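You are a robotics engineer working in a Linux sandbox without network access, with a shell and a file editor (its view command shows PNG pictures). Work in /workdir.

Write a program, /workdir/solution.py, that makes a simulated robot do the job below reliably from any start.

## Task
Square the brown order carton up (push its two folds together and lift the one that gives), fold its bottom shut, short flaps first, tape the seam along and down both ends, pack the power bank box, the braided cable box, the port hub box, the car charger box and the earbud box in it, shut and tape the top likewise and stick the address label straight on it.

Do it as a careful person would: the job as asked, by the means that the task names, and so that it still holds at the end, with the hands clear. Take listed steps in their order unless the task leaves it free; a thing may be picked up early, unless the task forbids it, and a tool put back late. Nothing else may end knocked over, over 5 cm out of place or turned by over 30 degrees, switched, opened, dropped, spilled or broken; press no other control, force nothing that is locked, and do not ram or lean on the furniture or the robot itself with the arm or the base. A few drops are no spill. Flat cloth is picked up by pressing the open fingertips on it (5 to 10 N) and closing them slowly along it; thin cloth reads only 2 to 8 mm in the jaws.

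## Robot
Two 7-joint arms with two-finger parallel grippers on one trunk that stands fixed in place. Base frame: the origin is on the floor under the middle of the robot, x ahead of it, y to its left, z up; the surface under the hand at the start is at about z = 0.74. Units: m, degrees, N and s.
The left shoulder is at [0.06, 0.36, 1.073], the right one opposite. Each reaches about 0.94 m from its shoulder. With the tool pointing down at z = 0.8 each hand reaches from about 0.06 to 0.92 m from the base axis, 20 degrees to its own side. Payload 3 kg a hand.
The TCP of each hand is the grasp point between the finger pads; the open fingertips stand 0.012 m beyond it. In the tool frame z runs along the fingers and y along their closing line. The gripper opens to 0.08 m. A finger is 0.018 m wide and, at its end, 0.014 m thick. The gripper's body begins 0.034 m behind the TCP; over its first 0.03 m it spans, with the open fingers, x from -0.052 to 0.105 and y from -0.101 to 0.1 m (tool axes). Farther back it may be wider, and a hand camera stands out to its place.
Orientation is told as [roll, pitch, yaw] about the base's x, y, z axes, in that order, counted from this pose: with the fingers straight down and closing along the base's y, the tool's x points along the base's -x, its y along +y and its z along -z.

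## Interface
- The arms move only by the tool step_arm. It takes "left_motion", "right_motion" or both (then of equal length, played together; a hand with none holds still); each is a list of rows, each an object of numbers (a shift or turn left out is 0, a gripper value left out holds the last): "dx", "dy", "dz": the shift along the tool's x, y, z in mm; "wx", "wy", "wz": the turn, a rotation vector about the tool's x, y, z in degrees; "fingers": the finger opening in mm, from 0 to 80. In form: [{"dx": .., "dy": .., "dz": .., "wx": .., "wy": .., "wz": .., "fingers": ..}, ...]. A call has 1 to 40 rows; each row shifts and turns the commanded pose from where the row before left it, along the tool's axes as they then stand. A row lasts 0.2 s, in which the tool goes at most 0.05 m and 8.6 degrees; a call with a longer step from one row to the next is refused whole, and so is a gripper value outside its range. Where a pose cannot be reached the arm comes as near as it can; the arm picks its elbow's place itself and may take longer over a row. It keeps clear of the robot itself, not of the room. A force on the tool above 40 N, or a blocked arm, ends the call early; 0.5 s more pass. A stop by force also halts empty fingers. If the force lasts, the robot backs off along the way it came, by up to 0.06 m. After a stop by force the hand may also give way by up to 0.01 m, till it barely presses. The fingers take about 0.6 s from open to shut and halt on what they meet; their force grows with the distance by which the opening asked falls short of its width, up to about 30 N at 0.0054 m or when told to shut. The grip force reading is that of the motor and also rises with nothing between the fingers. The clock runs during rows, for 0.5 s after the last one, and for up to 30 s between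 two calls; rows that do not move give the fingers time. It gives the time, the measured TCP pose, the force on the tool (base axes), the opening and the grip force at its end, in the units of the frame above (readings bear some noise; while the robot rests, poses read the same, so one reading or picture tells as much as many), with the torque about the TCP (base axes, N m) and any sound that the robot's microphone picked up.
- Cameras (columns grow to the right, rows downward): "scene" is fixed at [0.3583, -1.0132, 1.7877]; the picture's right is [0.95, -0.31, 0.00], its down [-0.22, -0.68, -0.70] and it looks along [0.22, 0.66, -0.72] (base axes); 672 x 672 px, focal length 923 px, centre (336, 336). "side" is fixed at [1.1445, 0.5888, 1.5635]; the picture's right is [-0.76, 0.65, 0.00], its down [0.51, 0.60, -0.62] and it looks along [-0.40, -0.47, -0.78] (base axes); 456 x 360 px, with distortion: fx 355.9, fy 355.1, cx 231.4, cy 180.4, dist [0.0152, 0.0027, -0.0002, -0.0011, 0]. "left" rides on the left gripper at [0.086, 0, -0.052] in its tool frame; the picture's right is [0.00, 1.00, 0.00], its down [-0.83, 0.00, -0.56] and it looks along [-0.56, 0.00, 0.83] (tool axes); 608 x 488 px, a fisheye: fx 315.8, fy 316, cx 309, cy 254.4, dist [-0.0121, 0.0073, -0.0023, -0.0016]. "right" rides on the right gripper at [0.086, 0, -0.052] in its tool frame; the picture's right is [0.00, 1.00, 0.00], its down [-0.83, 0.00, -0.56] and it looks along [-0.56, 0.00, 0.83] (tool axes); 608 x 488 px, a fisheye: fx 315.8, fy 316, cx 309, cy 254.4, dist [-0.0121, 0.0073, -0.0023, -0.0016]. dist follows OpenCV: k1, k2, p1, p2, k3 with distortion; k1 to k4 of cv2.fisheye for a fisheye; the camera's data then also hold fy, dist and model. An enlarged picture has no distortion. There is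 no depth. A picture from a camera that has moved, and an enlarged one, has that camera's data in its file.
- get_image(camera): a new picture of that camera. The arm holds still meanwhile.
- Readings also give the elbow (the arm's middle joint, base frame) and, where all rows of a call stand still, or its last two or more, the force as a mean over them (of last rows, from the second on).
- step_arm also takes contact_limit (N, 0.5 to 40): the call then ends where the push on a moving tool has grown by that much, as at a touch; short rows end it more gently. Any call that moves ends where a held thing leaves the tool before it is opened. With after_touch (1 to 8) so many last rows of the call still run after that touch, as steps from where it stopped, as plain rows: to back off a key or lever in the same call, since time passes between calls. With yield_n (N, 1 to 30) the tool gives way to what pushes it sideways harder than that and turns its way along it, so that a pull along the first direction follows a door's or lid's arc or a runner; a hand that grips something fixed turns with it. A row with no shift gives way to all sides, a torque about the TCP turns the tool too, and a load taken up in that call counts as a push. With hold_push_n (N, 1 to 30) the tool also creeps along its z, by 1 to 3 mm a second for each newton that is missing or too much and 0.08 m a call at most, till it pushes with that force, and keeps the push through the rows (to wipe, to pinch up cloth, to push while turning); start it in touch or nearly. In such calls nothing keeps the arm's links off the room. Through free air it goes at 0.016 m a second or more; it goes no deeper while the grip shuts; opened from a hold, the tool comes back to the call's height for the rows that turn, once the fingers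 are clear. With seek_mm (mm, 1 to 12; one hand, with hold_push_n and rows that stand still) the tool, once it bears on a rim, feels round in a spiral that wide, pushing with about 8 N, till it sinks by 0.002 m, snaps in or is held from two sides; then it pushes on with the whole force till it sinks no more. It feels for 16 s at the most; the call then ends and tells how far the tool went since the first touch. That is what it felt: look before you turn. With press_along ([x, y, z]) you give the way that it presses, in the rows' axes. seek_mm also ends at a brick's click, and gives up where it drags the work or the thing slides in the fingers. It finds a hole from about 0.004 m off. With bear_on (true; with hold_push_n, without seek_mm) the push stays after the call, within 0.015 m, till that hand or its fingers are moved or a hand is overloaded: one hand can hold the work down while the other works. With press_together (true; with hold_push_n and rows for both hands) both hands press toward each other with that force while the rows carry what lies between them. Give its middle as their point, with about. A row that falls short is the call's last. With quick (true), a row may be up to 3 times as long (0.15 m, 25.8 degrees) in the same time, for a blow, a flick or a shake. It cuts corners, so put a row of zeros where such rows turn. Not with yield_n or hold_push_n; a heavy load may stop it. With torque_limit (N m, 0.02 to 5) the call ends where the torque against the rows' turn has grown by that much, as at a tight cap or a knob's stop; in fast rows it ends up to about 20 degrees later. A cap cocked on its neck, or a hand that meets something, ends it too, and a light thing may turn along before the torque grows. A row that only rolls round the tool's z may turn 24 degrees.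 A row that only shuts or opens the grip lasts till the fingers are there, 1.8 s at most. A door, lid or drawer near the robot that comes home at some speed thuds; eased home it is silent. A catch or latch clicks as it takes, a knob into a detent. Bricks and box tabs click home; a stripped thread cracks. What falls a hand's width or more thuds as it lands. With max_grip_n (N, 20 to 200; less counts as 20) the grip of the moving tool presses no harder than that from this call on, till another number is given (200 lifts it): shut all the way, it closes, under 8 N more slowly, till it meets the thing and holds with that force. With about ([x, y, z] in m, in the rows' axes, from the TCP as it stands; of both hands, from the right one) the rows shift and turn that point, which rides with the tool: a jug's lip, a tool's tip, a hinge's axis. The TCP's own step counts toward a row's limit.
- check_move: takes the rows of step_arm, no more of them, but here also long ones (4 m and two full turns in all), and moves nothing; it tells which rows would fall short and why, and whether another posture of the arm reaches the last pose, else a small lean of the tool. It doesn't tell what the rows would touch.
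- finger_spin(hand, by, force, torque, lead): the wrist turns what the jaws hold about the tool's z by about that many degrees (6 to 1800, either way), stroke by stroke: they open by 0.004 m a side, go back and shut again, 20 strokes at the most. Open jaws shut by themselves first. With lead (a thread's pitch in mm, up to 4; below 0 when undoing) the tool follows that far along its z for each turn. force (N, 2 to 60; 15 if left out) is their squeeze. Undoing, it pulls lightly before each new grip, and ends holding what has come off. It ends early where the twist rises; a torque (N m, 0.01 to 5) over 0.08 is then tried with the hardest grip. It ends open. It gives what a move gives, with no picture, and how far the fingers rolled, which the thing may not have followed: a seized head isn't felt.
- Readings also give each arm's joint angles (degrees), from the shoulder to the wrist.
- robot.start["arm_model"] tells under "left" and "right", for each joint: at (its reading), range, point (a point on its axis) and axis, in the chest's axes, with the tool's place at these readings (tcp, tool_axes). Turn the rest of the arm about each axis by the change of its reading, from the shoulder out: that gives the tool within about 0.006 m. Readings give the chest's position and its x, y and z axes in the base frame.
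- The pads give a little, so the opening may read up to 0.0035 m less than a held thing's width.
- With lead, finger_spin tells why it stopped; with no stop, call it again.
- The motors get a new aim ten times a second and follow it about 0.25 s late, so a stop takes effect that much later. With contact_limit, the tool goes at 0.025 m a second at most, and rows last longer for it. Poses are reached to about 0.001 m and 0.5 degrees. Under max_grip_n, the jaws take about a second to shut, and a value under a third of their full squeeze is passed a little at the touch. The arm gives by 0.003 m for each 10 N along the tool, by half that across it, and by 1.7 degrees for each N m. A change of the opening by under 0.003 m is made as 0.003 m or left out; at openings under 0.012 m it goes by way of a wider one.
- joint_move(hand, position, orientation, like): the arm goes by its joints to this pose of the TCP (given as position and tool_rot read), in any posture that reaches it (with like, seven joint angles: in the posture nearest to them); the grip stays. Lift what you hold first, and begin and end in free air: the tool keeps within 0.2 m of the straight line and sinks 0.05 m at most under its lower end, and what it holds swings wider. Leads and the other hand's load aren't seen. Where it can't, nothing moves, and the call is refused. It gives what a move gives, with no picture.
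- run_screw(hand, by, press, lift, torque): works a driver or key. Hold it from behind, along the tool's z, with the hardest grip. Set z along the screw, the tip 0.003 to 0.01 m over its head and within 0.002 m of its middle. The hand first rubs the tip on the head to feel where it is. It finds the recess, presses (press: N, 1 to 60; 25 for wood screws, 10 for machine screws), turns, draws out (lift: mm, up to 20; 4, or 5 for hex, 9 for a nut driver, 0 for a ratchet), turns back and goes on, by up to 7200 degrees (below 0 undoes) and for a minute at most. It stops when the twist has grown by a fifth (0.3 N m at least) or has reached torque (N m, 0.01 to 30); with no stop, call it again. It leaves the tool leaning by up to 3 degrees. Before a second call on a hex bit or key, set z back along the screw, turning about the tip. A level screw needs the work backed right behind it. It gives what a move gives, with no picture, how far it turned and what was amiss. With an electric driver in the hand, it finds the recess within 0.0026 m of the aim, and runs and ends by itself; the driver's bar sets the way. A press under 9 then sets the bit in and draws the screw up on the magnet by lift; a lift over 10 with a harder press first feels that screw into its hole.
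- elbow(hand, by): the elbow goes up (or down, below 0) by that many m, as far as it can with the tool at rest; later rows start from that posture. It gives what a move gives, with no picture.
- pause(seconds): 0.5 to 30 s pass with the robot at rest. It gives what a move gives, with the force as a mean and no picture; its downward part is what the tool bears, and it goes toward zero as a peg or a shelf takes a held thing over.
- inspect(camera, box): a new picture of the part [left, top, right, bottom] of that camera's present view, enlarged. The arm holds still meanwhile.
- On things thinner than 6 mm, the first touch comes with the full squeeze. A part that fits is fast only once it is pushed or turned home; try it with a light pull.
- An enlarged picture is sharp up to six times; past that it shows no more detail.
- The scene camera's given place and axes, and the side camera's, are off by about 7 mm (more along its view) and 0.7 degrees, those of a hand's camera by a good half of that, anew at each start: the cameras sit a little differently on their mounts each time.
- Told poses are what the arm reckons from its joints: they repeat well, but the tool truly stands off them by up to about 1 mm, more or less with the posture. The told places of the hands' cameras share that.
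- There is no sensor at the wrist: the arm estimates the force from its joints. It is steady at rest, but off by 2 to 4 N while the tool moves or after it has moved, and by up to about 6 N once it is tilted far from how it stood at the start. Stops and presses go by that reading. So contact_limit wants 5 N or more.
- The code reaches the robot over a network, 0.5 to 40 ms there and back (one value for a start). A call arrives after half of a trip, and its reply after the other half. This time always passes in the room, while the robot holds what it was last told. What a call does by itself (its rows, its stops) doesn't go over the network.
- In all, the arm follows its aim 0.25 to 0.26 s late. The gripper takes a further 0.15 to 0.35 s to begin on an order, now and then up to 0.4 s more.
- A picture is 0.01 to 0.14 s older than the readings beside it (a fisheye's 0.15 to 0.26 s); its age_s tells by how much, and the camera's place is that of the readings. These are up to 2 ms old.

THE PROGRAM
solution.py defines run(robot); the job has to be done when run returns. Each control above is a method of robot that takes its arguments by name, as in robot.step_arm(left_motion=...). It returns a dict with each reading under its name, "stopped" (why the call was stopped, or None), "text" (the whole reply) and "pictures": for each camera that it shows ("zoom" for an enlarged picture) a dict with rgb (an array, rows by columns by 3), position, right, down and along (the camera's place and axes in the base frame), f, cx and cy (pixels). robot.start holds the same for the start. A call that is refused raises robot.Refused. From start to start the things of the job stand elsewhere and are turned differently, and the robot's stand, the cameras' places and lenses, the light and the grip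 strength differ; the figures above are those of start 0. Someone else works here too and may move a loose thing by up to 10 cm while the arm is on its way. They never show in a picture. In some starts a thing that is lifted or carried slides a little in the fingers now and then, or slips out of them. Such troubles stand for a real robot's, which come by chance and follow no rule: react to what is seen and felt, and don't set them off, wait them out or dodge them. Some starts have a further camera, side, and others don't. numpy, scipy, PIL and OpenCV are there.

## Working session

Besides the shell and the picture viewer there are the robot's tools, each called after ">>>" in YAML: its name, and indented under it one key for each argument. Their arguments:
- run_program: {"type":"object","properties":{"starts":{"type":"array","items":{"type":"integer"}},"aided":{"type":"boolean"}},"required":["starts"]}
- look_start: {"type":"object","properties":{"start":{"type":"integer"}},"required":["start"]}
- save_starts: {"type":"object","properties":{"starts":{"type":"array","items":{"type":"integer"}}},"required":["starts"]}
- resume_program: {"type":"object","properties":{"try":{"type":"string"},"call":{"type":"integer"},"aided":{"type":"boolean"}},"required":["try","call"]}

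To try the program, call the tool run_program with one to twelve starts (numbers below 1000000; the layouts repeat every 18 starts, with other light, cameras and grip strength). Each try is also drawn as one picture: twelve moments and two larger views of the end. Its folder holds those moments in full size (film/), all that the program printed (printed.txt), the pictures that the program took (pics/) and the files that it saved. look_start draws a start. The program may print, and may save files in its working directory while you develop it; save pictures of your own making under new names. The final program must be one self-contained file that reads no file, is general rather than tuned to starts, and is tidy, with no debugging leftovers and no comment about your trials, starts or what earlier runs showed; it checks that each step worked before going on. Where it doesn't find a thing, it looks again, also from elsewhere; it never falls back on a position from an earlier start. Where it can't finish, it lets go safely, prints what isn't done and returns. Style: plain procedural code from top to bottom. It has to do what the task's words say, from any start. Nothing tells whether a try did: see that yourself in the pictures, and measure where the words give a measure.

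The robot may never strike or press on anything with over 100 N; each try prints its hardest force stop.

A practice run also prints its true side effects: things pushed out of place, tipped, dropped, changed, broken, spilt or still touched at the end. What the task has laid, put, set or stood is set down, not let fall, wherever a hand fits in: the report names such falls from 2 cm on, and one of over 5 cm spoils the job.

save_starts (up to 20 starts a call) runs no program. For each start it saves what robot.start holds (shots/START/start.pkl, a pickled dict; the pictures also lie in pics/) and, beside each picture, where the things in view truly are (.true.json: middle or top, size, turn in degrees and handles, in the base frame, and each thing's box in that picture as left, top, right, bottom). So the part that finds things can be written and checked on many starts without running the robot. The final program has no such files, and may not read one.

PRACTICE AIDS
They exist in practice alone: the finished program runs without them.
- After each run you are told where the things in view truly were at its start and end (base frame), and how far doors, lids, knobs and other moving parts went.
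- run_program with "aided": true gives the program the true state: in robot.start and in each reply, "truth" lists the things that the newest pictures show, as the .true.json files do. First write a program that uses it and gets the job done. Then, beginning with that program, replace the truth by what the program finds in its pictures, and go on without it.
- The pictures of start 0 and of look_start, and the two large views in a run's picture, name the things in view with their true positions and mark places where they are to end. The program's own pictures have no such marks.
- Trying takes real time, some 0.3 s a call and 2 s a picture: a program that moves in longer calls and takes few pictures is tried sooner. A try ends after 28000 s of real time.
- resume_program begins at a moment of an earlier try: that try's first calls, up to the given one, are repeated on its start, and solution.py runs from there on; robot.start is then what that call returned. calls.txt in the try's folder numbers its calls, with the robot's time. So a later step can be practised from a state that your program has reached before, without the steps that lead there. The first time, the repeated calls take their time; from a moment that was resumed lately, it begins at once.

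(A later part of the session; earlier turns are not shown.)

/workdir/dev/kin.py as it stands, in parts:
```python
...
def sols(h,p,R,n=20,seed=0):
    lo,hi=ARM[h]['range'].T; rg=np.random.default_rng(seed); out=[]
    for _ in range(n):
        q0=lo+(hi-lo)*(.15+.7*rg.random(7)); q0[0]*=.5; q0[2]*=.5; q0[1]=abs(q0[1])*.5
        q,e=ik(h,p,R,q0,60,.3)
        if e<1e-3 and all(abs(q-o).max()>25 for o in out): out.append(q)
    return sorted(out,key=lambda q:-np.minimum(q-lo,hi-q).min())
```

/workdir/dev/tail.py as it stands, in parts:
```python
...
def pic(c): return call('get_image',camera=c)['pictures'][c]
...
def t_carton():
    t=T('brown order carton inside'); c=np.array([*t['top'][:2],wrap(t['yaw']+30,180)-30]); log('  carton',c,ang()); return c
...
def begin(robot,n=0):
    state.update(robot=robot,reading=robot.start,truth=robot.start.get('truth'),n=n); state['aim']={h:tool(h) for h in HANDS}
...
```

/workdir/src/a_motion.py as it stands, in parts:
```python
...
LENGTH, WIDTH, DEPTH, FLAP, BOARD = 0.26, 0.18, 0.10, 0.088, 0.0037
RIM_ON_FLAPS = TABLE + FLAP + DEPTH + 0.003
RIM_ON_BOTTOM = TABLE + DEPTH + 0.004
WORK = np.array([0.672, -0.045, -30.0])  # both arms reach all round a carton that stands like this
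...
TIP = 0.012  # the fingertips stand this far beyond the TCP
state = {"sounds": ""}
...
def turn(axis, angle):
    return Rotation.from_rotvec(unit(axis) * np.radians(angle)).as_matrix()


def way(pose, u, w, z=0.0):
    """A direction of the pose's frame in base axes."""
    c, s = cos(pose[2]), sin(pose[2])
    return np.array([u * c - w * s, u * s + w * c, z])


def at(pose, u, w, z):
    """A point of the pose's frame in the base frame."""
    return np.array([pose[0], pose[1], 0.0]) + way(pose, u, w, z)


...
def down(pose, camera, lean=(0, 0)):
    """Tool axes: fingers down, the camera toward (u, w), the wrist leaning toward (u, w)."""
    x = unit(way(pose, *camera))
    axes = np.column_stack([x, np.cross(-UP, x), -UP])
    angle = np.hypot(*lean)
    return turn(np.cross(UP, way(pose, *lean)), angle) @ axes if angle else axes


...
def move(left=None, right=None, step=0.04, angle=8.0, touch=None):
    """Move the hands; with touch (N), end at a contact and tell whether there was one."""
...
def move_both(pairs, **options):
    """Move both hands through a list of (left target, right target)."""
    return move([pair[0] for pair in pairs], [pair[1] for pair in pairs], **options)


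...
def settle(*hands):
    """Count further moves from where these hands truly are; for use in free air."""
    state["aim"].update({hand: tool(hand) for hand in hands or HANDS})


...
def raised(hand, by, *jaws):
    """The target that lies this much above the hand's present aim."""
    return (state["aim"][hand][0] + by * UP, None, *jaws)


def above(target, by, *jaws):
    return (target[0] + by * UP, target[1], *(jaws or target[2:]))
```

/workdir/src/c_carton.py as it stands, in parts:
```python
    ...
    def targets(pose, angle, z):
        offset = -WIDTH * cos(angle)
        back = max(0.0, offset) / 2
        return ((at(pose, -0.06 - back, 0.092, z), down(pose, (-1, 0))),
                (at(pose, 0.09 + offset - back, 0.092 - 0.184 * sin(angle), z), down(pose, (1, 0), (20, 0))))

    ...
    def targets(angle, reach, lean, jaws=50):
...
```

```bash
cd /workdir && cat src/c_carton.py && cat dev/tail.py && cat dev/e1.py && cat dev/last.sh dev/mk.sh
```

```text
# ---------------------------------------------------------------- opening the carton

def fold_targets(flat, spread, press, shift=0.0, roll=0.0, lean=0.0):
    """Both hands' targets on the two folds of the lying tube, opened to the angle spread."""
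    pivot = np.array([LENGTH / 2 + shift, TABLE + BOARD])
    low = pivot + LENGTH * np.array([-cos(roll), sin(roll)])
    high = pivot + WIDTH * np.array([cos(spread - roll), sin(spread - roll)])
    push = (press - 0.004 * sin(spread / 2)) * unit(high - low) * [1, roll > 0]
    low, high = low + push, high - push
    axes = down(flat, (-1, 0), (-lean, 0))
    left = at(flat, low[0], 0, low[1]) + axes @ [0.009, 0, -0.0098]
    right = at(flat, high[0] + 0.009, 0, high[1] + 0.0035)
    return (left, axes), (right, down(flat, (1, 0)))


def open_tube(flat):
    """Push the two folds together, lift the right one and work the creases well past square."""
    left = at(flat, -LENGTH / 2 - 0.013, 0, TABLE + 0.0135), down(flat, (-1, 0)), 60
    right = at(flat, LENGTH / 2 + WIDTH + 0.013, 0, TABLE + 0.0135), down(flat, (1, 0)), 60
    move([above(left, 0.1), above(left, 0.02)], [above(right, 0.1), above(right, 0.02)])
    move(left, right, step=0.01)
    lifting = [(2, 0.017), (6, 0.017), (12, 0.012), (20, 0.007), (30, 0.005), (40, 0.004)]
    move_both([fold_targets(flat, *point) for point in lifting], step=0.006)
    working = [(42, 0.004, 0.08), (55, 0.004, 0.1, 3, 20), (70, 0.004, 0.1, 8, 30), (90, 0.004, 0.1, 16, 40),
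               (110, 0.004, 0.1, 25, 50), (120, 0.004, 0.1, 30, 52), (130, 0.004, 0.1, 34, 54),
               (120, 0.002, 0.1, 30, 52), (110, 0.002, 0.1, 25, 50), (90, 0.002, 0.1, 14, 40),
               (70, 0.002, 0.1, 5, 28), (60, 0.002, 0.1, 2, 20), (48, -0.005, 0.1, 1, 15)]
    move_both([fold_targets(flat, *point) for point in working], step=0.012, angle=3)
    left, right = state["aim"]["left"][0], state["aim"]["right"][0]
    move([(left + way(flat, -0.01, 0, 0.06), None), (at(flat, -0.08, -0.14, 1.03), down(flat, (-1, 0)))],
         [(right + way(flat, 0.02, 0, 0.03), None), (np.array([0.62, -0.38, 1.05]), down(flat, (1, 0)))])
    return shifted(flat, 0.1, 0)


def stand_tube(lying, spread):
    """Pinch the upper bottom flap of the lying tube and stand the tube on its top flaps."""
    level = down(lying, (-1, 0), (0, -90))
    pinch = at(lying, WIDTH * cos(spread) - 0.06, -0.119, TABLE + 0.0056 + WIDTH * sin(spread))
    before = pinch + way(lying, 0, -0.07)
    move(left=[(before + way(lying, -0.06, 0, 0.1), down(lying, (-1, 0), (0, -45)), 50), (before, level)])
    move(left=(pinch, level), step=0.02)
    fingers(left=0)
    place = np.array([0.675, 0.0, -50.0])
    ahead = np.array([0, 0, -90.0])
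    move(left=[raised("left", 0.03), (np.array([0.61, 0.0, 0.99]), down(ahead, (-1, 0), (0, -90))),
               (np.array([0.68, 0.05, 1.09]), down(ahead, (-1, 0), (0, -45))),
               (np.array([0.72, 0.08, 1.08]), down(ahead, (-1, 0))),
               (at(place, -0.06, 0.092, 1.04), down(place, (-1, 0))),
               (at(place, -0.06, 0.092, 1.003), None)], step=0.02, angle=5)
    return place


def square_tube(place, spread):
    """With a long flap in each hand, shear the standing tube until it rests square."""
    def targets(pose, angle, z):
        offset = -WIDTH * cos(angle)
        back = max(0.0, offset) / 2
        return ((at(pose, -0.06 - back, 0.092, z), down(pose, (-1, 0))),
                (at(pose, 0.09 + offset - back, 0.092 - 0.184 * sin(angle), z), down(pose, (1, 0), (20, 0))))

    right = targets(place, spread, 1.004)[1]
    move(right=above(right, 0.07, 60))
    move(right=right, step=0.02)
    fingers(right=0)
    move_both([targets(place, angle, 1.01) for angle in np.linspace(spread, 133, 6)], step=0.015)
    call("pause", seconds=30)
    path = [targets(place, angle, 1.01) for angle in (120, 105, 90)]
    path += [targets(place + (WORK - place) * part, 90, 1.01) for part in (0.25, 0.5, 0.75, 1)]
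    move_both(path + [targets(WORK, 90, 1.002)], step=0.015)
    fingers(left=30, right=30)
    move(raised("left", 0.06), raised("right", 0.06))


# ---------------------------------------------------------------- folding the flaps

def on_flap(carton, rim, side, angle, reach, axes, along=0.0):
    """The target that puts the shut fingertips on the outside of a flap.

    side is the flap's outward direction (u, w), angle counts from upright toward shut,
    reach is the distance from the crease and along the shift along the crease.
    """
    out = way(carton, *side)
    normal, flap = out * cos(angle) + UP * sin(angle), UP * cos(angle) - out * sin(angle)
    crease = at(carton, side[0] * LENGTH / 2 + abs(side[1]) * along, side[1] * WIDTH / 2 + abs(side[0]) * along, rim)
    clear = 0.004 + 0.009 * abs(normal @ axes[:, 0]) + 0.014 * abs(normal @ axes[:, 1])
    return crease + reach * flap + clear * normal - TIP * axes[:, 2], axes


def splay_long_flaps(carton, rim):
    """Bend both long flaps outward at once, so that the hands have room."""
    def targets(angle, reach, lean, jaws=50):
        pair = []
        for side in (1, -1):
            axes = down(carton, (-side, 0), (0, side * lean))
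            touch = at(carton, 0, side * (WIDTH / 2 + reach * sin(angle)), rim + 0.003 + reach * cos(angle))
            outward = axes[:, 1] * np.sign(axes[:, 1] @ way(carton, 0, side))
            pair.append((touch - TIP * axes[:, 2] + outward * jaws / 2000, axes, jaws))
        return pair

    start = targets(-12, 0.065, 8, 70)
    move(above(start[0], 0.05), above(start[1], 0.05))
    move(*start, step=0.02)
    bend = [(0, 0.065, 8, 60), (15, 0.065, 5), (30, 0.065, 0), (45, 0.065, -5), (60, 0.065, -10), (75, 0.065, -10)]
    move_both([targets(*point) for point in bend], step=0.01)
    call("pause", seconds=3)
    move_both([targets(*point) for point in ((50, 0.065, -5), (25, 0.075, 0), (15, 0.115, 0))], step=0.02)


def crease_short_flaps(carton, rim):
    """Fold both short flaps in at once and well past level, so that they rest half shut."""
    def targets(angle, reach, part):
        left = down(carton, (0, -1), (-21 * part, 15 * part))
        right = down(carton, (0, -1), (16 * part - 10, -6))
        return (on_flap(carton, rim - 0.005, (-1, 0), angle, reach, left, 0.015),
                on_flap(carton, rim - 0.005, (1, 0), angle, reach, right, 0.015))

    start = targets(-10, 0.074, 0)
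    move(above(start[0], 0.04, 0), above(start[1], 0.04, 0))
    folding = [(-10, 0.074, 0), (0, 0.074, 0), (15, 0.072, 0.3), (30, 0.065, 0.6), (45, 0.058, 0.9), (60, 0.05, 1),
               (75, 0.044, 1), (90, 0.043, 1), (111, 0.043, 1)]
    move_both([targets(*point) for point in folding], step=0.008)
    call("pause", seconds=10)
    move_both([targets(*point) for point in ((80, 0.046, 1), (50, 0.055, 1), (25, 0.09, 0.6))], step=0.02)
    move(left=(at(carton, -0.04, 0.02, rim + 0.11), down(carton, (0, -1))),
         right=(at(carton, 0.1, -0.24, rim + 0.12), down(carton, (0, -1))))


def fold_long_flaps(carton, rim):
    """Hold the short flaps down with the left hand and fold the long ones over them."""
    holding = turn(way(carton, 1, 0), -35) @ turn(way(carton, 0, 1), -16) @ down(carton, (0, -1))

    def front(angle, reach=0.07, lean=58):
        return on_flap(carton, rim, (0, -1), angle, reach, down(carton, (0, -1), (0, -lean)), 0.01)

    def back(angle, reach=0.07, lean=55):
        return on_flap(carton, rim, (0, 1), angle, reach, down(carton, (0, -1), (0, lean)), -0.01)

    start = front(-55)
    aside = start[0] + way(carton, 0, -0.03)
    move(left=(at(carton, 0.028, 0.015, rim + 0.08), holding, 80), right=(aside + 0.06 * UP, start[1], 0))
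    move(left=(at(carton, 0.028, 0.015, rim - 0.002), None), right=(aside, None), step=0.01)
    move(right=[front(angle) for angle in (-55, -35, -20, -5, 10, 25, 40, 55, 66)], step=0.008)
    move(left=(state["aim"]["left"][0] + way(carton, 0, 0.02, 0.09), None), step=0.02)
    start = back(-55)
    aside = start[0] + way(carton, 0, 0.03)
    move(right=[front(angle) for angle in (80, 90, 96)], step=0.005)
    move(left=[(aside + 0.08 * UP, start[1], 0), (aside, None)], step=0.03)
    move(left=[back(angle) for angle in (-55, -35, -15, 5, 25, 45, 65, 80, 93)], step=0.008)
    call("pause", seconds=10)
    move([back(60), back(35, 0.09, 45), (at(carton, -0.06, 0.06, rim + 0.12), down(carton, (-1, -1), (-10, 15)))],
         [front(60), front(35, 0.09, 45), (at(carton, 0.05, -0.22, rim + 0.13), down(carton, (0, -1)))], step=0.02)


def hold_shut(carton, rim):
    """Press both long flaps down with the two fingers of the left hand."""
    holding = at(carton, -0.09, 0, rim + 0.013), down(carton, (-1, 0), (-20, 0)), 80
    move(left=above(holding, 0.09))
    move(left=above(holding, 0.012), step=0.01)
    press("left", -UP, 9, 0.025)


# ---------------------------------------------------------------- taping

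# The gun's axes: u toward its nose, v across in its plane, and through it from the roll's open side.
GUN_ROLLER = np.array([0.185, 0.037, 0.018])  # from the grip on the handle
GUN_GRIP = turn([0, 1, 0], -15) @ np.diag([-1.0, -1.0, 1.0])  # the tool's axes in the gun's
ROLLER_RADIUS = 0.0125
WALL = LENGTH / 2 + 0.004 + ROLLER_RADIUS  # the roller's place when it touches an end


def gun_lying(gun):
    """The target for the grip on the gun that lies with its handle at this flat pose."""
    axes = np.column_stack([way(gun, 1, 0), way(gun, 0, -1), -UP])
    return at(gun, 0, 0, TABLE + 0.041), axes @ GUN_GRIP


def gun_at(carton, u, z, pitch, twist=0.0):
    """The target that puts the roller at (u, z) over the seam; at pitch 40 the handle is upright.

    With twist the hand turns on by that angle, so that the jaws spring the roller against a wall.
    """
    nose = way(carton, cos(50 + pitch), 0, -sin(50 + pitch))
    through = way(carton, 0, 1)
    axes = np.column_stack([nose, np.cross(through, nose), through])
    return at(carton, u, 0, z) - axes @ state["roller"], turn(through, twist) @ axes @ GUN_GRIP


def take_gun(gun):
    grip = gun_lying(gun)
    move(right=above(grip, 0.12, 45))
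    move(right=grip, step=0.02)
    fingers(right=0)
    state["roller"] = GUN_ROLLER.copy()
    move(right=raised("right", 0.2), step=0.03)


def gun_route():
    """Places between the gun's rest and the carton's far end."""
    return [(np.array([0.66, -0.38, 1.08]), down((0, 0, 0), (-1, -1))),
            (np.array([0.70, -0.28, 1.14]), down((0, 0, 0), (-1, 0.4), (-15, -25)))]


def roll(carton, *points, step=0.006):
    """Lead the roller through points (u, z, pitch[, twist]), turning the gun about the roller."""
    path = []
    for point in points:
        start, end = state["rolled"], np.array([*point, 0.0][:4])
        count = int(np.abs(end - start)[2:].max() // 6) + 1
        path += [gun_at(carton, *(start + (end - start) * (k + 1) / count)) for k in range(count)]
        state["rolled"] = end
    move(right=path, step=step, angle=3)


def tape_far_end(carton, top):
    """Start the tape low on the far end and roll it up to the edge."""
    twist = np.clip(10 + 2 * (26 - state["reading"]["right_gripper_force"]), 9, 19)
    for more in (0, 3, 6):
        roll(carton, (WALL + 0.015, top - 0.066, 70), step=0.02)
        settle("right")
        heard("rip")
        roll(carton, (WALL, top - 0.066, 70), (WALL, top - 0.064, 70, twist + more))
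        roll(carton, (WALL, top - 0.04, 70, twist + more + 3), step=0.003)
        if heard("rip"):
            roll(carton, (WALL, top, 70, twist + more + 8), step=0.003)
            roll(carton, (WALL, top, 70))
            return
        roll(carton, (WALL, top - 0.04, 70), (WALL + 0.015, top - 0.04, 70))
    raise Failed("the tape did not take on the carton's end")


def tape_top(carton, top):
    """Feel for the top with the roller and lay the tape along the seam."""
    edge, level = LENGTH / 2 - 0.004, top + ROLLER_RADIUS
    roll(carton, (WALL + 0.002, level + 0.011, 58), (edge, level + 0.011, 45))
    state["roller"][0] += 0.011 - press("right", -UP, 7, 0.025)
    roll(carton, (0.07, level - 0.005, 45), step=0.008)
    anchor = at(carton, -0.03, 0.082, top + 0.012), down(carton, (0, 1), (0, 35)), 80
    move(left=[raised("left", 0.03), (at(carton, -0.09, 0.1, top + 0.07), down(carton, (-1, 1), (-15, 20))),
               above(anchor, 0.02), above(anchor, 0.007)], step=0.02)
    press("left", -UP, 17, 0.025)
    heard("rip")
    roll(carton, (-0.04, level - 0.005, 42), (-0.11, level - 0.005, 27), (-LENGTH / 2, level - 0.005, 22), step=0.008)
    if not heard("rip"):
        raise Failed("the tape did not run along the seam")


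def tape_near_end(carton, top):
    """Roll the tape down the near end and tip the gun until its blade cuts."""
    roll(carton, (-WALL - 0.004, top + 0.009, 10), (-WALL - 0.005, top - 0.004, -10), (-WALL - 0.004, top - 0.015, -42))
    wall, low = -WALL - 0.004 + press("right", way(carton, 1, 0), 6, 0.025), top - 0.055
    heard("rip")
    roll(carton, (wall + 0.006, top - 0.018, -42), (wall + 0.008, low, -42), step=0.003)
    if not heard("rip"):
        raise Failed("the tape did not run down the carton's end")
    roll(carton, (wall - 0.003, low, -42), (wall - 0.003, low, -12), step=0.012)
    wall += press("right", way(carton, 1, 0), 3, 0.03) - 0.003
    for count, pitch in enumerate(np.arange(-8, 15, 2.5)):
        roll(carton, (wall + 0.006 + 0.001 * count, low, pitch))
        if heard("snap"):
            break
    else:
        raise Failed("the tape was not cut")
    roll(carton, (wall - 0.02, low, pitch - 8), (wall - 0.035, top + 0.06, -5), step=0.02)


def put_gun_back(gun):
    rest = gun_lying(gun)
    move(right=above(rest, 0.2), step=0.03, angle=6)
    move(right=above(rest, 0.035), step=0.03)
    settle("right")
    move(right=above(rest, 0.001), step=0.006)
    fingers(right=45)
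    move(right=raised("right", 0.15))


def tape_seam(carton, rim):
    """Roll tape up the far end, along the seam and down the near end, and cut it."""
    top = rim + 0.004
    state["rolled"] = np.array([WALL + 0.03, top + 0.02, 55, 0])
    move(right=gun_route() + [gun_at(carton, *state["rolled"])], step=0.03, angle=6)
    tape_far_end(carton, top)
    tape_top(carton, top)
    tape_near_end(carton, top)
    move(left=[raised("left", 0.05), (np.array([0.55, 0.36, 1.1]), down((0, 0, 0), (-1, 0)))])
    roll(carton, (-0.05, 1.0, 25), (0.08, 1.0, 45), step=0.03)
    move(right=gun_route()[::-1], step=0.03, angle=6)

# ================= dev
import os, sys, time, json, pickle
np.set_printoptions(precision=4,suppress=True,linewidth=200)
_log=open('log.txt','a',buffering=1)
def log(*a): print(*a,file=_log)
def truth():
    t=state.get('truth') or []
    if isinstance(t,dict): t=t.get('things',t)
    return {x['name']:x for x in t}
def ang():
    T=truth(); o={}
    for n,t in T.items():
        if 'now' in t: o[n.split()[3][0]+n.split()[4][0].upper()]=round(t['now'])
    c=T.get('brown order carton inside')
    return ' '.join(f'{k}={v}' for k,v in sorted(o.items()) if v and k not in('bW','rW'))+(f" I={c['top']} y{c['yaw']}" if c else '')
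_call=call
def call(name,**k):
    r=_call(name,**k); state['n']=state.get('n',0)+1
    if 'truth' in r: state['truth']=r['truth']
    if 'left_position' in r and name not in('get_image','inspect'):
        f=sys._getframe(1)
        while f.f_code.co_name in('move','move_both','move_one','fingers','call'): f=f.f_back
        hs=[h for h in HANDS if h+'_motion' in k or k.get('hand')==h]
        s=f"#{state['n']} {f.f_code.co_name[:10]}:{f.f_lineno} t{r['t']:.0f} "
        for h in HANDS:
            F=r[h+'_ft_force']
            if h in hs or np.linalg.norm(F)>6:
                s+=f"{h[0].upper()}({F[0]:.0f},{F[1]:.0f},{F[2]:.0f})w{r[h+'_width']*1000:.0f} "
                if state.get('q') and h in hs: s+=f"{np.round(r[h+'_position'],3)} q{[int(x) for x in r[h+'_joint angles']]} "
        ex=[l for l in r['text'].split('\n') if not l.startswith(('left_','right_','t:','chest')) and 'joints allow' not in l]
        log(s+ang(),*( [str(ex)[:300]] if ex else []))
    return r
_move=move
def move(left=None,right=None,**k):
    r=_move(left,right,**k)
    if state.get('d'):
        for h,p in zip(HANDS,(left,right)):
            if p is not None:
                P,R=tool(h); a=state['aim'][h]
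                log('     d',h[0],np.round((P-a[0])*1000,1),np.round(np.degrees(Rotation.from_matrix(R@a[1].T).as_rotvec()),1))
    return r
def pic(c): return call('get_image',camera=c)['pictures'][c]
def zoomat(c,P,half=.1):
    sys.path.insert(0,'/workdir/dev'); import cam
    k=state.setdefault('cams',{}).get(c)
    if c in HANDS or k is None: k=pic(c)
    state['cams'][c]=k
    u,v=cam.project(k,P); d=k['f']*half/np.linalg.norm(np.array(P)-k['position']); H,W=k['rgb'].shape[:2]
    return call('inspect',camera=c,box=[int(max(0,u-d)),int(max(0,v-d)),int(min(W,u+d)),int(min(H,v+d))])
def T(name):
    for c in('scene','side','left','right'):
        pic(c)
        if name in truth(): return truth()[name]
    raise Failed('no truth '+name)
def t_carton():
    t=T('brown order carton inside'); c=np.array([*t['top'][:2],wrap(t['yaw']+30,180)-30]); log('  carton',c,ang()); return c
def t_gun():
    move(right=(np.array([.64,-.42,1.0]),down((0,0,0),(0,-1)),45)); t=dict(centre=[.646,-.416],yaw=92); return shifted([*t['centre'][:2],t['yaw']],-.0442,-.0172)
def t_spread():
    for c in('scene','side','left','right'):
        pic(c)
        for n in('left wall','right wall','back wall'):
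            t=truth().get('brown order carton '+n)
            if t: return 180-t['now'] if n=='back wall' else t['now']
def begin(robot,n=0):
    state.update(robot=robot,reading=robot.start,truth=robot.start.get('truth'),n=n); state['aim']={h:tool(h) for h in HANDS}
def run(robot):
    try: main(robot)
    except Failed as e: log('FAILED',e); pic('scene')
def main(robot):
    begin(robot,47); state['q']=1; rim=RIM_ON_FLAPS
    c=np.array([.668,-.033,-30])
    state['aim']['left']=tool('left')
    move(left=raised('left',.006)); settle(); move(left=(at(c, -0.09, 0, rim + 0.013),None))
    gun=t_gun(); take_gun(gun); tape_seam(c,rim); log(state['roller']); put_gun_back(gun)
    state['q']=0
    move(left=(at(c,-.2,0,.95),down(c,(-1,0),(-20,0))),right=(at(c,.19,0,1.0),down(c,(1,0),(10,0))))
    pic('left'); pic('right'); zoomat('scene',at(c,0,0,.9),.2)
R=$(ls -d /workdir/runs/* | tail -1)
if [ "$1" = p ]; then shift; N=${1:-6}; python3 /workdir/dev/mont.py /workdir/v/a.png ${2:-3} ${3:-500} $(ls $R/pics/*.png | grep -v /000_ | tail -$N); else cat $R/log.txt; fi
cd /workdir; cat src/*.py dev/tail.py dev/e1.py > solution.py; python3 -m pyflakes solution.py 2>/dev/null | grep -v 'imported but\|redefinition'; python3 -c "import ast;ast.parse(open('solution.py').read())"
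```

```bash
cd /workdir; ls dev runs | head -120
```

```text
dev:
__pycache__
cam.py
e1.py
e_open.py
kin.py
last.sh
lib0.py
mk.sh
mont.py
reach.py
swv.py
tail.py

runs:
002_start11
003_start11
004_start11
005_start11
006_start11
007_start11
008_start11
009_start11
010_start11
011_start11
012_start11
013_start11
014_start11
015_start11
016_start11
017_start11
018_start11
019_start11
020_start11
021_start11
022_start11
023_start11
024_start11
025_start11
026_start11
027_start11
028_start11
029_start11
030_start11
031_start11
032_start11
033_start11
034_start11
035_start11
036_start11
037_start11
038_start11
039_start11
040_start11
041_start11
042_start11
043_start11
044_start11
045_start11
046_start11
047_start11
048_start11
049_start11
050_start11
051_start11
052_start11
053_start11
054_start11
055_start11
056_start0
056_start1
057_start11
058_start11
059_start11
060_start11
061_start11
062_start11
063_start11
064_start11
```

View /workdir/start0/pics/000_scene.png

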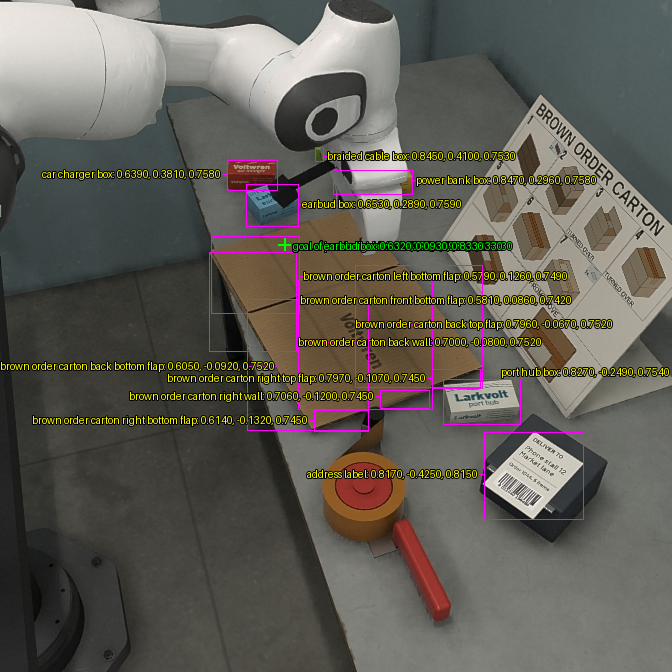

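```bash
cd /workdir && ls runs/064_start11 runs/064_start11/pics runs/064_start11/film; tail -30 runs/064_start11/calls.txt; cat dev/kin.py dev/cam.py dev/reach.py
```

```text
runs/064_start11:
calls.txt
film
film.png
log.txt
pics
printed.txt
solution.py

runs/064_start11/film:
00_162s.png
01_172s.png
02_182s.png
03_192s.png
04_203s.png
05_216s.png
06_244s.png
07_258s.png
08_274s.png
09_290s.png
10_297s.png
11_297s.png

runs/064_start11/pics:
144_scene.json
144_scene.png
85 247.9 s step_arm
86 248.7 s step_arm
87 249.3 s step_arm
88 250.1 s step_arm
89 250.8 s step_arm
90 254.5 s step_arm
91 257.6 s step_arm
92 258.3 s step_arm
93 259.0 s step_arm
94 259.7 s step_arm
95 260.4 s step_arm
96 261.1 s step_arm
97 261.8 s step_arm
98 262.5 s step_arm
99 263.2 s step_arm
100 263.9 s step_arm
101 264.6 s step_arm
102 265.9 s step_arm
103 266.9 s step_arm
104 269.9 s step_arm
105 274.0 s step_arm
106 278.5 s step_arm
107 285.8 s step_arm
108 288.1 s step_arm
109 289.9 s step_arm
110 291.6 s step_arm
111 293.1 s step_arm
112 294.4 s step_arm
113 297.1 s step_arm
114 297.1 s get_image
import numpy as np, pickle
from scipy.spatial.transform import Rotation as Rot
ST=pickle.load(open('/workdir/shots/11/start.pkl','rb'))
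CH=np.array(ST['chest position'])
def rodr(a,t):
    K=np.array([[0,-a[2],a[1]],[a[2],0,-a[0]],[-a[1],a[0],0]]); return np.eye(3)+np.sin(t)*K+(1-np.cos(t))*K@K
ARM={h:{k:np.array(v,float) for k,v in m.items()} for h,m in ST['arm_model'].items()}
for m in ARM.values(): m['axis']/=np.linalg.norm(m['axis'],axis=1)[:,None]
def fk(h,q):
    m=ARM[h]; R=np.eye(3); t=np.zeros(3); P=[];A=[]
    for i in range(7):
        P.append(R@m['point'][i]+t+CH); A.append(R@m['axis'][i])
        S=rodr(m['axis'][i],np.radians(q[i]-m['at'][i])); t=t+R@(m['point'][i]-S@m['point'][i]); R=R@S
    return R@m['tcp']+t+CH, R@m['tool_axes'].T, np.array(P), np.array(A)
def ik(h,p,R,q0,it=60,center=.0,margin=3):
    m=ARM[h]; lo,hi=m['range'].T; q=np.array(q0,float)
    for k in range(it):
        x,S,P,A=fk(h,q); e=np.r_[p-x,.3*Rot.from_matrix(R@S.T).as_rotvec()]
        J=np.r_[np.cross(A,x-P).T,.3*A.T]
        free=np.ones(7,bool)
        for _ in range(3):
            Jf=J*free; Ji=Jf.T@np.linalg.inv(Jf@Jf.T+1e-4*np.eye(6)); d=Ji@e
            if center and k<it-10:
                z=-center*((2*q-lo-hi)/(hi-lo))**3*free; d=d+z-Ji@(Jf@z)
            n=q+np.degrees(d); bad=free&(((n<lo+margin)&(d<0)&(q<=lo+margin+1e-6))|((n>hi-margin)&(d>0)&(q>=hi-margin-1e-6)))
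            if not bad.any(): break
            free&=~bad
        d*=min(1,.4/(abs(d).max()+1e-9)); q=np.clip(q+np.degrees(d),lo+margin,hi-margin)
        if np.linalg.norm(e)<2e-4 and not(center and k<it-10): break
    return q,np.linalg.norm(e)
def sols(h,p,R,n=20,seed=0):
    lo,hi=ARM[h]['range'].T; rg=np.random.default_rng(seed); out=[]
    for _ in range(n):
        q0=lo+(hi-lo)*(.15+.7*rg.random(7)); q0[0]*=.5; q0[2]*=.5; q0[1]=abs(q0[1])*.5
        q,e=ik(h,p,R,q0,60,.3)
        if e<1e-3 and all(abs(q-o).max()>25 for o in out): out.append(q)
    return sorted(out,key=lambda q:-np.minimum(q-lo,hi-q).min())
import numpy as np, cv2, json
def load(png):
    c=json.load(open(png.replace('.png','.json'))); c['rgb']=cv2.imread(png)[:,:,::-1].copy(); return c
def basis(c):
    M=np.column_stack([c['right'],c['down'],c['along']]).astype(float); u,_,v=np.linalg.svd(M); return u@v
def project(c,P):
    P=np.asarray(P,float); q=(P-np.array(c['position']))@basis(c); m=c.get('model')
    if m=='fisheye':
        r=np.hypot(q[...,0],q[...,1])+1e-12; t=np.arctan2(r,q[...,2]); k=c['dist']; t2=t*t
        s=t*(1+t2*(k[0]+t2*(k[1]+t2*(k[2]+t2*k[3]))))/r; x,y=q[...,0]*s,q[...,1]*s
    else:
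        x,y=q[...,0]/q[...,2],q[...,1]/q[...,2]
        if m:
            k=c['dist']; r2=x*x+y*y; s=1+r2*(k[0]+r2*(k[1]+r2*k[4]))
            x,y=x*s+2*k[2]*x*y+k[3]*(r2+2*x*x),y*s+k[2]*(r2+2*y*y)+2*k[3]*x*y
    return np.stack([c['cx']+c['f']*x,c['cy']+c.get('fy',c['f'])*y],-1)
def ray(c,uv):
    uv=np.asarray(uv,float); x=(uv[...,0]-c['cx'])/c['f']; y=(uv[...,1]-c['cy'])/c.get('fy',c['f']); m=c.get('model')
    if m=='fisheye':
        d=np.hypot(x,y)+1e-12; t=d.copy(); k=c['dist']
        for _ in range(8):
            t2=t*t; t=d/(1+t2*(k[0]+t2*(k[1]+t2*(k[2]+t2*k[3]))))
        q=np.stack([x/d*np.sin(t),y/d*np.sin(t),np.cos(t)],-1)
    else: q=np.stack([x,y,np.ones_like(x)],-1)
    q=q@basis(c).T; return q/np.linalg.norm(q,axis=-1,keepdims=True)
def onz(c,uv,z):
    r=ray(c,uv); p=np.array(c['position']); return p+r*((z-p[2])/r[...,2])[...,None]
def ortho(c,x0,x1,y0,y1,z,res):
    X,Y=np.meshgrid(np.arange(x1,x0,-res),np.arange(y1,y0,-res),indexing='ij')
    uv=project(c,np.stack([X,Y,np.full_like(X,z)],-1)).astype(np.float32)
    return cv2.remap(c['rgb'],uv[...,0]-.5,uv[...,1]-.5,cv2.INTER_LINEAR)
import sys; sys.path.insert(0,'/workdir/dev')
src=open('/workdir/dev/lib0.py').read().replace("_log=open('log.txt','a',buffering=1) if __name__!='__main__' else None","_log=None"); exec(src)
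SH={'left':np.array([.06,.36,1.073]),'right':np.array([.06,-.36,1.073])}
def reach(h,p,R):
    d=p-.21*R[:,2]-SH[h]; a=d@R[:,2]; r=np.linalg.norm(d-a*R[:,2]); return np.hypot(a,r-.088)
RO=np.array([.186,.032,.010]); FL=np.diag([-1.,-1,1])
def gun(roller,pitch,beta): R=gunR(pitch,beta); return roller-R@RO,R@FL
if __name__=='__main__':
    import kin
    print('fail',reach('right',np.array([.7729,-.1128,1.061]),rpy(14.6,-7.4,68.2)), reach('right',np.array([0.7688, -0.0891, 1.0313]),rpy(14.7, -3.5, 55.5)))
    for b in (45,55,65,75,90):
        F=Fr((.67,0),b); o=[]
        for t in (0,-10): o.append(reach('right',F.p(.165,.02,1.05),F.R((0,-1),(t,0))))
        o.append(reach('right',*short(F,1,50,.06,15)))
        o.append(reach('left',F.p(-.07,.085,1.05),F.R((-1,0))))
        o.append(reach('left',F.p(.028,0,.94),F.R((0,-1),(-16,30))))
        o.append(reach('left',F.p(.028,.02,1.04),F.R((0,-1),(-16,30))))
        g=[kin.sols('right',*gun(F.p(u,0,z),pi,b),n=10) for u,z,pi in((.15,.87,55),(.13,.95,20),(-.15,.87,-25))]
        print(b,np.round(o,3),[x[0].round().astype(int).tolist() if x else None for x in g])
```

```bash
cd /workdir && cat > src/d_pack.py <<'EOF'


# ---------------------------------------------------------------- turning the carton over

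def clamp_targets(carton, z, over, lean, squeeze):
    """Both hands' targets on the long walls of the carton, turned over by this angle between them."""
    pair = []
    for side in (1, -1):
        out = way(carton, 0, side)
        axes = turn(way(carton, 0, 1), over) @ down(carton, (0, side), (0, side * lean))
        clear = WIDTH / 2 + BOARD - squeeze + 0.009 * abs(out @ axes[:, 0])
        pair.append((at(carton, 0, 0, z) + clear * out - TIP * axes[:, 2], axes, 80))
    return pair


def turn_over(carton):
    """Take the carton between both hands, turn it over and set it down on its taped bottom."""
    low, squeeze = RIM_ON_FLAPS - DEPTH + 0.022, 0.006
    start = clamp_targets(carton, low, 0, 45, -0.02)
    move(above(start[0], 0.16), above(start[1], 0.16))
    move(*start, step=0.03)
    settle()
    move(*clamp_targets(carton, low, 0, 45, squeeze), step=0.005)
    near = np.array([0.62, 0.0, -20.0])
    path = [(carton, low + 0.03, 0, 45), (near, 0.96, 0, 60), (near, 0.96, 0, 75)]
    path += [(near, 0.96, over, 90) for over in range(0, 181, 20)]
    path += [(near, 0.96, 180, 110), (WORK, 0.86, 180, 120)]
    for point in path:
        move_both([clamp_targets(*point, squeeze)], step=0.015, angle=6)
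    move(*clamp_targets(WORK, RIM_ON_BOTTOM - 0.023, 180, 120, squeeze), step=0.005)
    move(*clamp_targets(WORK, RIM_ON_BOTTOM - 0.023, 180, 120, -0.03), step=0.01)
EOF
cat > dev/chk.py <<'EOF'
# offline kinematic walk: python3 -i / import
import sys; sys.path.insert(0,'/workdir/dev')
import glob,kin,numpy as np
exec(''.join(open(f).read() for f in sorted(glob.glob('/workdir/src/*.py'))))
np.set_printoptions(precision=3,suppress=True,linewidth=200)
def walk(h,targets,q=None):
    if q is None:
        s=kin.sols(h,*targets[0][:2],n=12); print(h,'sols',[x.round().astype(int).tolist() for x in s]); q=s[0]
    for t in targets:
        q,e=kin.ik(h,t[0],t[1],q,40,.1); print(h,np.round(t[0],3),q.round().astype(int).tolist(),'ERR %.3f'%e if e>1e-3 else '')
    return q
EOF
cat > /tmp/t.py <<'EOF'
exec(open('/workdir/dev/chk.py').read())
carton=np.array([.67,-.033,-30]); low=.853; near = np.array([0.62, 0.0, -20.0])
path = [(carton,low+.16,0,45),(carton,low,0,45),(carton, low + 0.03, 0, 45), (near, 0.96, 0, 60), (near, 0.96, 0, 75)]
path += [(near, 0.96, over, 90) for over in range(0, 181, 20)]
path += [(near, 0.96, 180, 110), (WORK, 0.86, 180, 120),(WORK, 0.821, 180, 120)]
T=[clamp_targets(*p,.006) for p in path]
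walk('left',[t[0] for t in T]); walk('right',[t[1] for t in T])
EOF
python3 /tmp/t.py
```

```text
left sols [[20, 45, -11, 63, 50, 91, -117], [-2, 47, 27, 65, 25, 82, -108]]
left [0.721 0.056 1.021] [18, 45, -7, 64, 47, 89, -116] 
left [0.721 0.056 0.861] [15, 56, -1, 67, 45, 77, -124] 
left [0.721 0.056 0.891] [13, 53, 2, 68, 42, 78, -122] 
left [0.655 0.096 0.966] [2, 33, 9, 97, 56, 76, -127] 
left [0.655 0.095 0.963] [-6, 39, 16, 94, 62, 83, -131] 
left [0.654 0.094 0.96 ] [-13, 47, 23, 91, 67, 90, -134] 
left [0.654 0.094 0.96 ] [-13, 47, 23, 91, 66, 90, -114] 
left [0.654 0.094 0.96 ] [-13, 47, 23, 91, 66, 90, -94] 
left [0.654 0.094 0.96 ] [-13, 47, 23, 91, 67, 90, -74] 
left [0.654 0.094 0.96 ] [-13, 47, 23, 91, 67, 90, -54] 
left [0.654 0.094 0.96 ] [-12, 47, 23, 91, 67, 90, -34] 
left [0.654 0.094 0.96 ] [-12, 47, 22, 91, 67, 90, -14] 
left [0.654 0.094 0.96 ] [-12, 47, 22, 91, 67, 91, 6] 
left [0.654 0.094 0.96 ] [-11, 47, 21, 91, 68, 91, 26] 
left [0.654 0.094 0.96 ] [-10, 47, 19, 91, 69, 92, 46] 
left [0.655 0.096 0.964] [-3, 37, 14, 95, 61, 81, 50] 
left [0.723 0.044 0.866] [8, 64, 8, 57, 49, 86, 57] 
left [0.723 0.044 0.827] [9, 69, 6, 53, 51, 86, 55] 
right sols [[47, 6, -26, 128, 75, 30, -101], [23, 5, -1, 128, 73, 28, -100], [-16, 6, 38, 128, 69, 24, -98], [122, -27, -98, 134, 25, 8, -69]]
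right [ 0.619 -0.122  1.021] [45, 6, -24, 128, 75, 29, -101] 
right [ 0.619 -0.122  0.861] [39, 26, -19, 123, 104, 33, -129] 
right [ 0.619 -0.122  0.891] [38, 21, -17, 125, 99, 31, -125] 
right [ 0.585 -0.096  0.966] [34, 10, -15, 132, 101, 45, -134] 
right [ 0.585 -0.095  0.963] [28, 13, -13, 133, 113, 61, -147] 
right [ 0.586 -0.094  0.96 ] [21, 19, -10, 134, 120, 79, -155] 
right [ 0.586 -0.094  0.96 ] [16, 19, -5, 134, 119, 78, -136] 
right [ 0.586 -0.094  0.96 ] [11, 19, 0, 134, 118, 76, -116] 
right [ 0.586 -0.094  0.96 ] [5, 19, 6, 134, 117, 75, -97] 
right [ 0.586 -0.094  0.96 ] [-1, 20, 12, 133, 116, 73, -78] 
right [ 0.586 -0.094  0.96 ] [-6, 20, 18, 133, 116, 72, -58] 
right [ 0.586 -0.094  0.96 ] [-12, 21, 24, 133, 115, 70, -39] 
right [ 0.586 -0.094  0.96 ] [-18, 22, 30, 133, 113, 68, -20] 
right [ 0.586 -0.094  0.96 ] [-23, 24, 36, 133, 112, 66, -1] 
right [ 0.586 -0.094  0.96 ] [-29, 25, 42, 132, 111, 63, 18] 
right [ 0.585 -0.096  0.964] [-26, 16, 44, 132, 104, 44, 33] 
right [ 0.621 -0.134  0.866] [-21, 31, 39, 124, 111, 27, 23] 
right [ 0.621 -0.134  0.827] [-19, 37, 36, 122, 113, 28, 17] 
```

```bash
cd /workdir && sed -i 's/180, 120/180, 114/g; s/(near, 0.96, 180, 110)/(near, 0.96, 180, 105)/' src/d_pack.py && cat > dev/e1.py <<'EOF'
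def main(robot):
    begin(robot,112); state['q']=1
    c=np.array([.670,-.033,-30])
    move(right=raised('right',.15))
    turn_over(c)
    move(raised('left',.03),raised('right',.03))
    state['q']=0
    pic('scene'); t_carton(); pic('left'); pic('right')
EOF
sh dev/mk.sh
```

```text
(no output)
```

>>> resume_program:
  try: "064_start11"
  call: 112
  aided: true

```text
start 11: the program ran to its end; ended at 333 s after 26 calls; force stops 0; side effects: none; picture: runs/065_start11/film.png
truly, at the start (base frame, m): brown order carton middle [0.73, 0.09, 0.742], turned -90.0 degrees; power bank box middle [0.825, 0.285, 0.758], turned 1.0 degrees; brown order carton inside top [0.685, 0.09, 0.833], turned -90.0 degrees; braided cable box middle [0.83, 0.372, 0.753], turned -1.0 degrees; port hub box middle [0.81, -0.28, 0.754], turned 1.0 degrees; car charger box middle [0.68, 0.372, 0.758], turned -2.0 degrees; earbud box middle [0.685, 0.285, 0.759], turned 2.0 degrees; address label middle [0.815, -0.405, 0.815], turned -90.0 degrees; brown order carton left bottom flap middle [0.638, 0.13, 0.749], turned to 0.0 degrees (shut 90.0, open 0.0); brown order carton back bottom flap middle [0.634, -0.09, 0.752], turned to 0.0 degrees (shut 90.0, open 0.0); brown order carton right bottom flap middle [0.638, -0.13, 0.745], turned to -0.0 degrees (shut 90.0, open 0.0); brown order carton front bottom flap middle [0.634, 0.09, 0.742], turned to 0.0 degrees (shut 90.0, open 0.0); brown order carton back wall middle [0.73, -0.09, 0.752], turned to 178.0 degrees (shut 90.0, open 0.0); brown order carton left wall middle [0.73, 0.13, 0.749], turned to 2.0 degrees (shut 90.0, open 0.0); brown order carton back top flap middle [0.826, -0.09, 0.752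], turned to 0.0 degrees (shut 90.0, open 0.0); red tape gun middle [0.646, -0.416, 0.769], turned 92.0 degrees
truly, at the end (base frame, m): brown order carton middle [0.312, 0.031, 0.084], turned -158.0 degrees; power bank box middle [0.825, 0.285, 0.758], turned 1.0 degrees; brown order carton inside top [0.268, 0.115, 0.045], turned -158.0 degrees; braided cable box middle [0.83, 0.372, 0.753], turned -1.0 degrees; port hub box middle [0.81, -0.28, 0.754], turned 1.0 degrees; car charger box middle [0.68, 0.372, 0.758], turned -2.0 degrees; earbud box middle [0.685, 0.285, 0.759], turned 2.0 degrees; address label middle [0.815, -0.405, 0.815], turned -90.0 degrees; red tape gun middle [0.645, -0.384, 0.769], turned 92.0 degrees; label feeder middle [0.841, -0.405, 0.777], turned -90.0 degrees; carton leaflet middle [1.109, 0.0, 0.873], turned -90.0 degrees
truly, parts that move: brown order carton left bottom flap turns from 90 (shut) to 0 (open) degrees: 0 at the start, 0 to 89.8 on the way, 89.8 at the end; brown order carton back bottom flap turns from 90 (shut) to 0 (open) degrees: 0 at the start, 0 to 90 on the way, 90 at the end; brown order carton right bottom flap turns from 90 (shut) to 0 (open) degrees: -0 at the start, -0 to 89.8 on the way, 89.8 at the end; brown order carton front bottom flap turns from 90 (shut) to 0 (open) degrees: 0 at the start, 0 to 90.1 on the way, 90 at the end; brown order carton back wall turns from 90 (shut) to 0 (open) degrees: 178 at the start, 91.6 to 178 on the way, 91.7 at the end; brown order carton left wall turns from 90 (shut) to 0 (open) degrees: 2 at the start, 2 to 88.4 on the way, 88.3 at the end; brown order carton back top flap turns from 90 (shut) to 0 (open) degrees: 0 at the start, 0 to 0 on the way, 0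 at the end; brown order carton left top flap turns from 90 (shut) to 0 (open) degrees: 0 at the start, 0 to 0 on the way, 0 at the end
```

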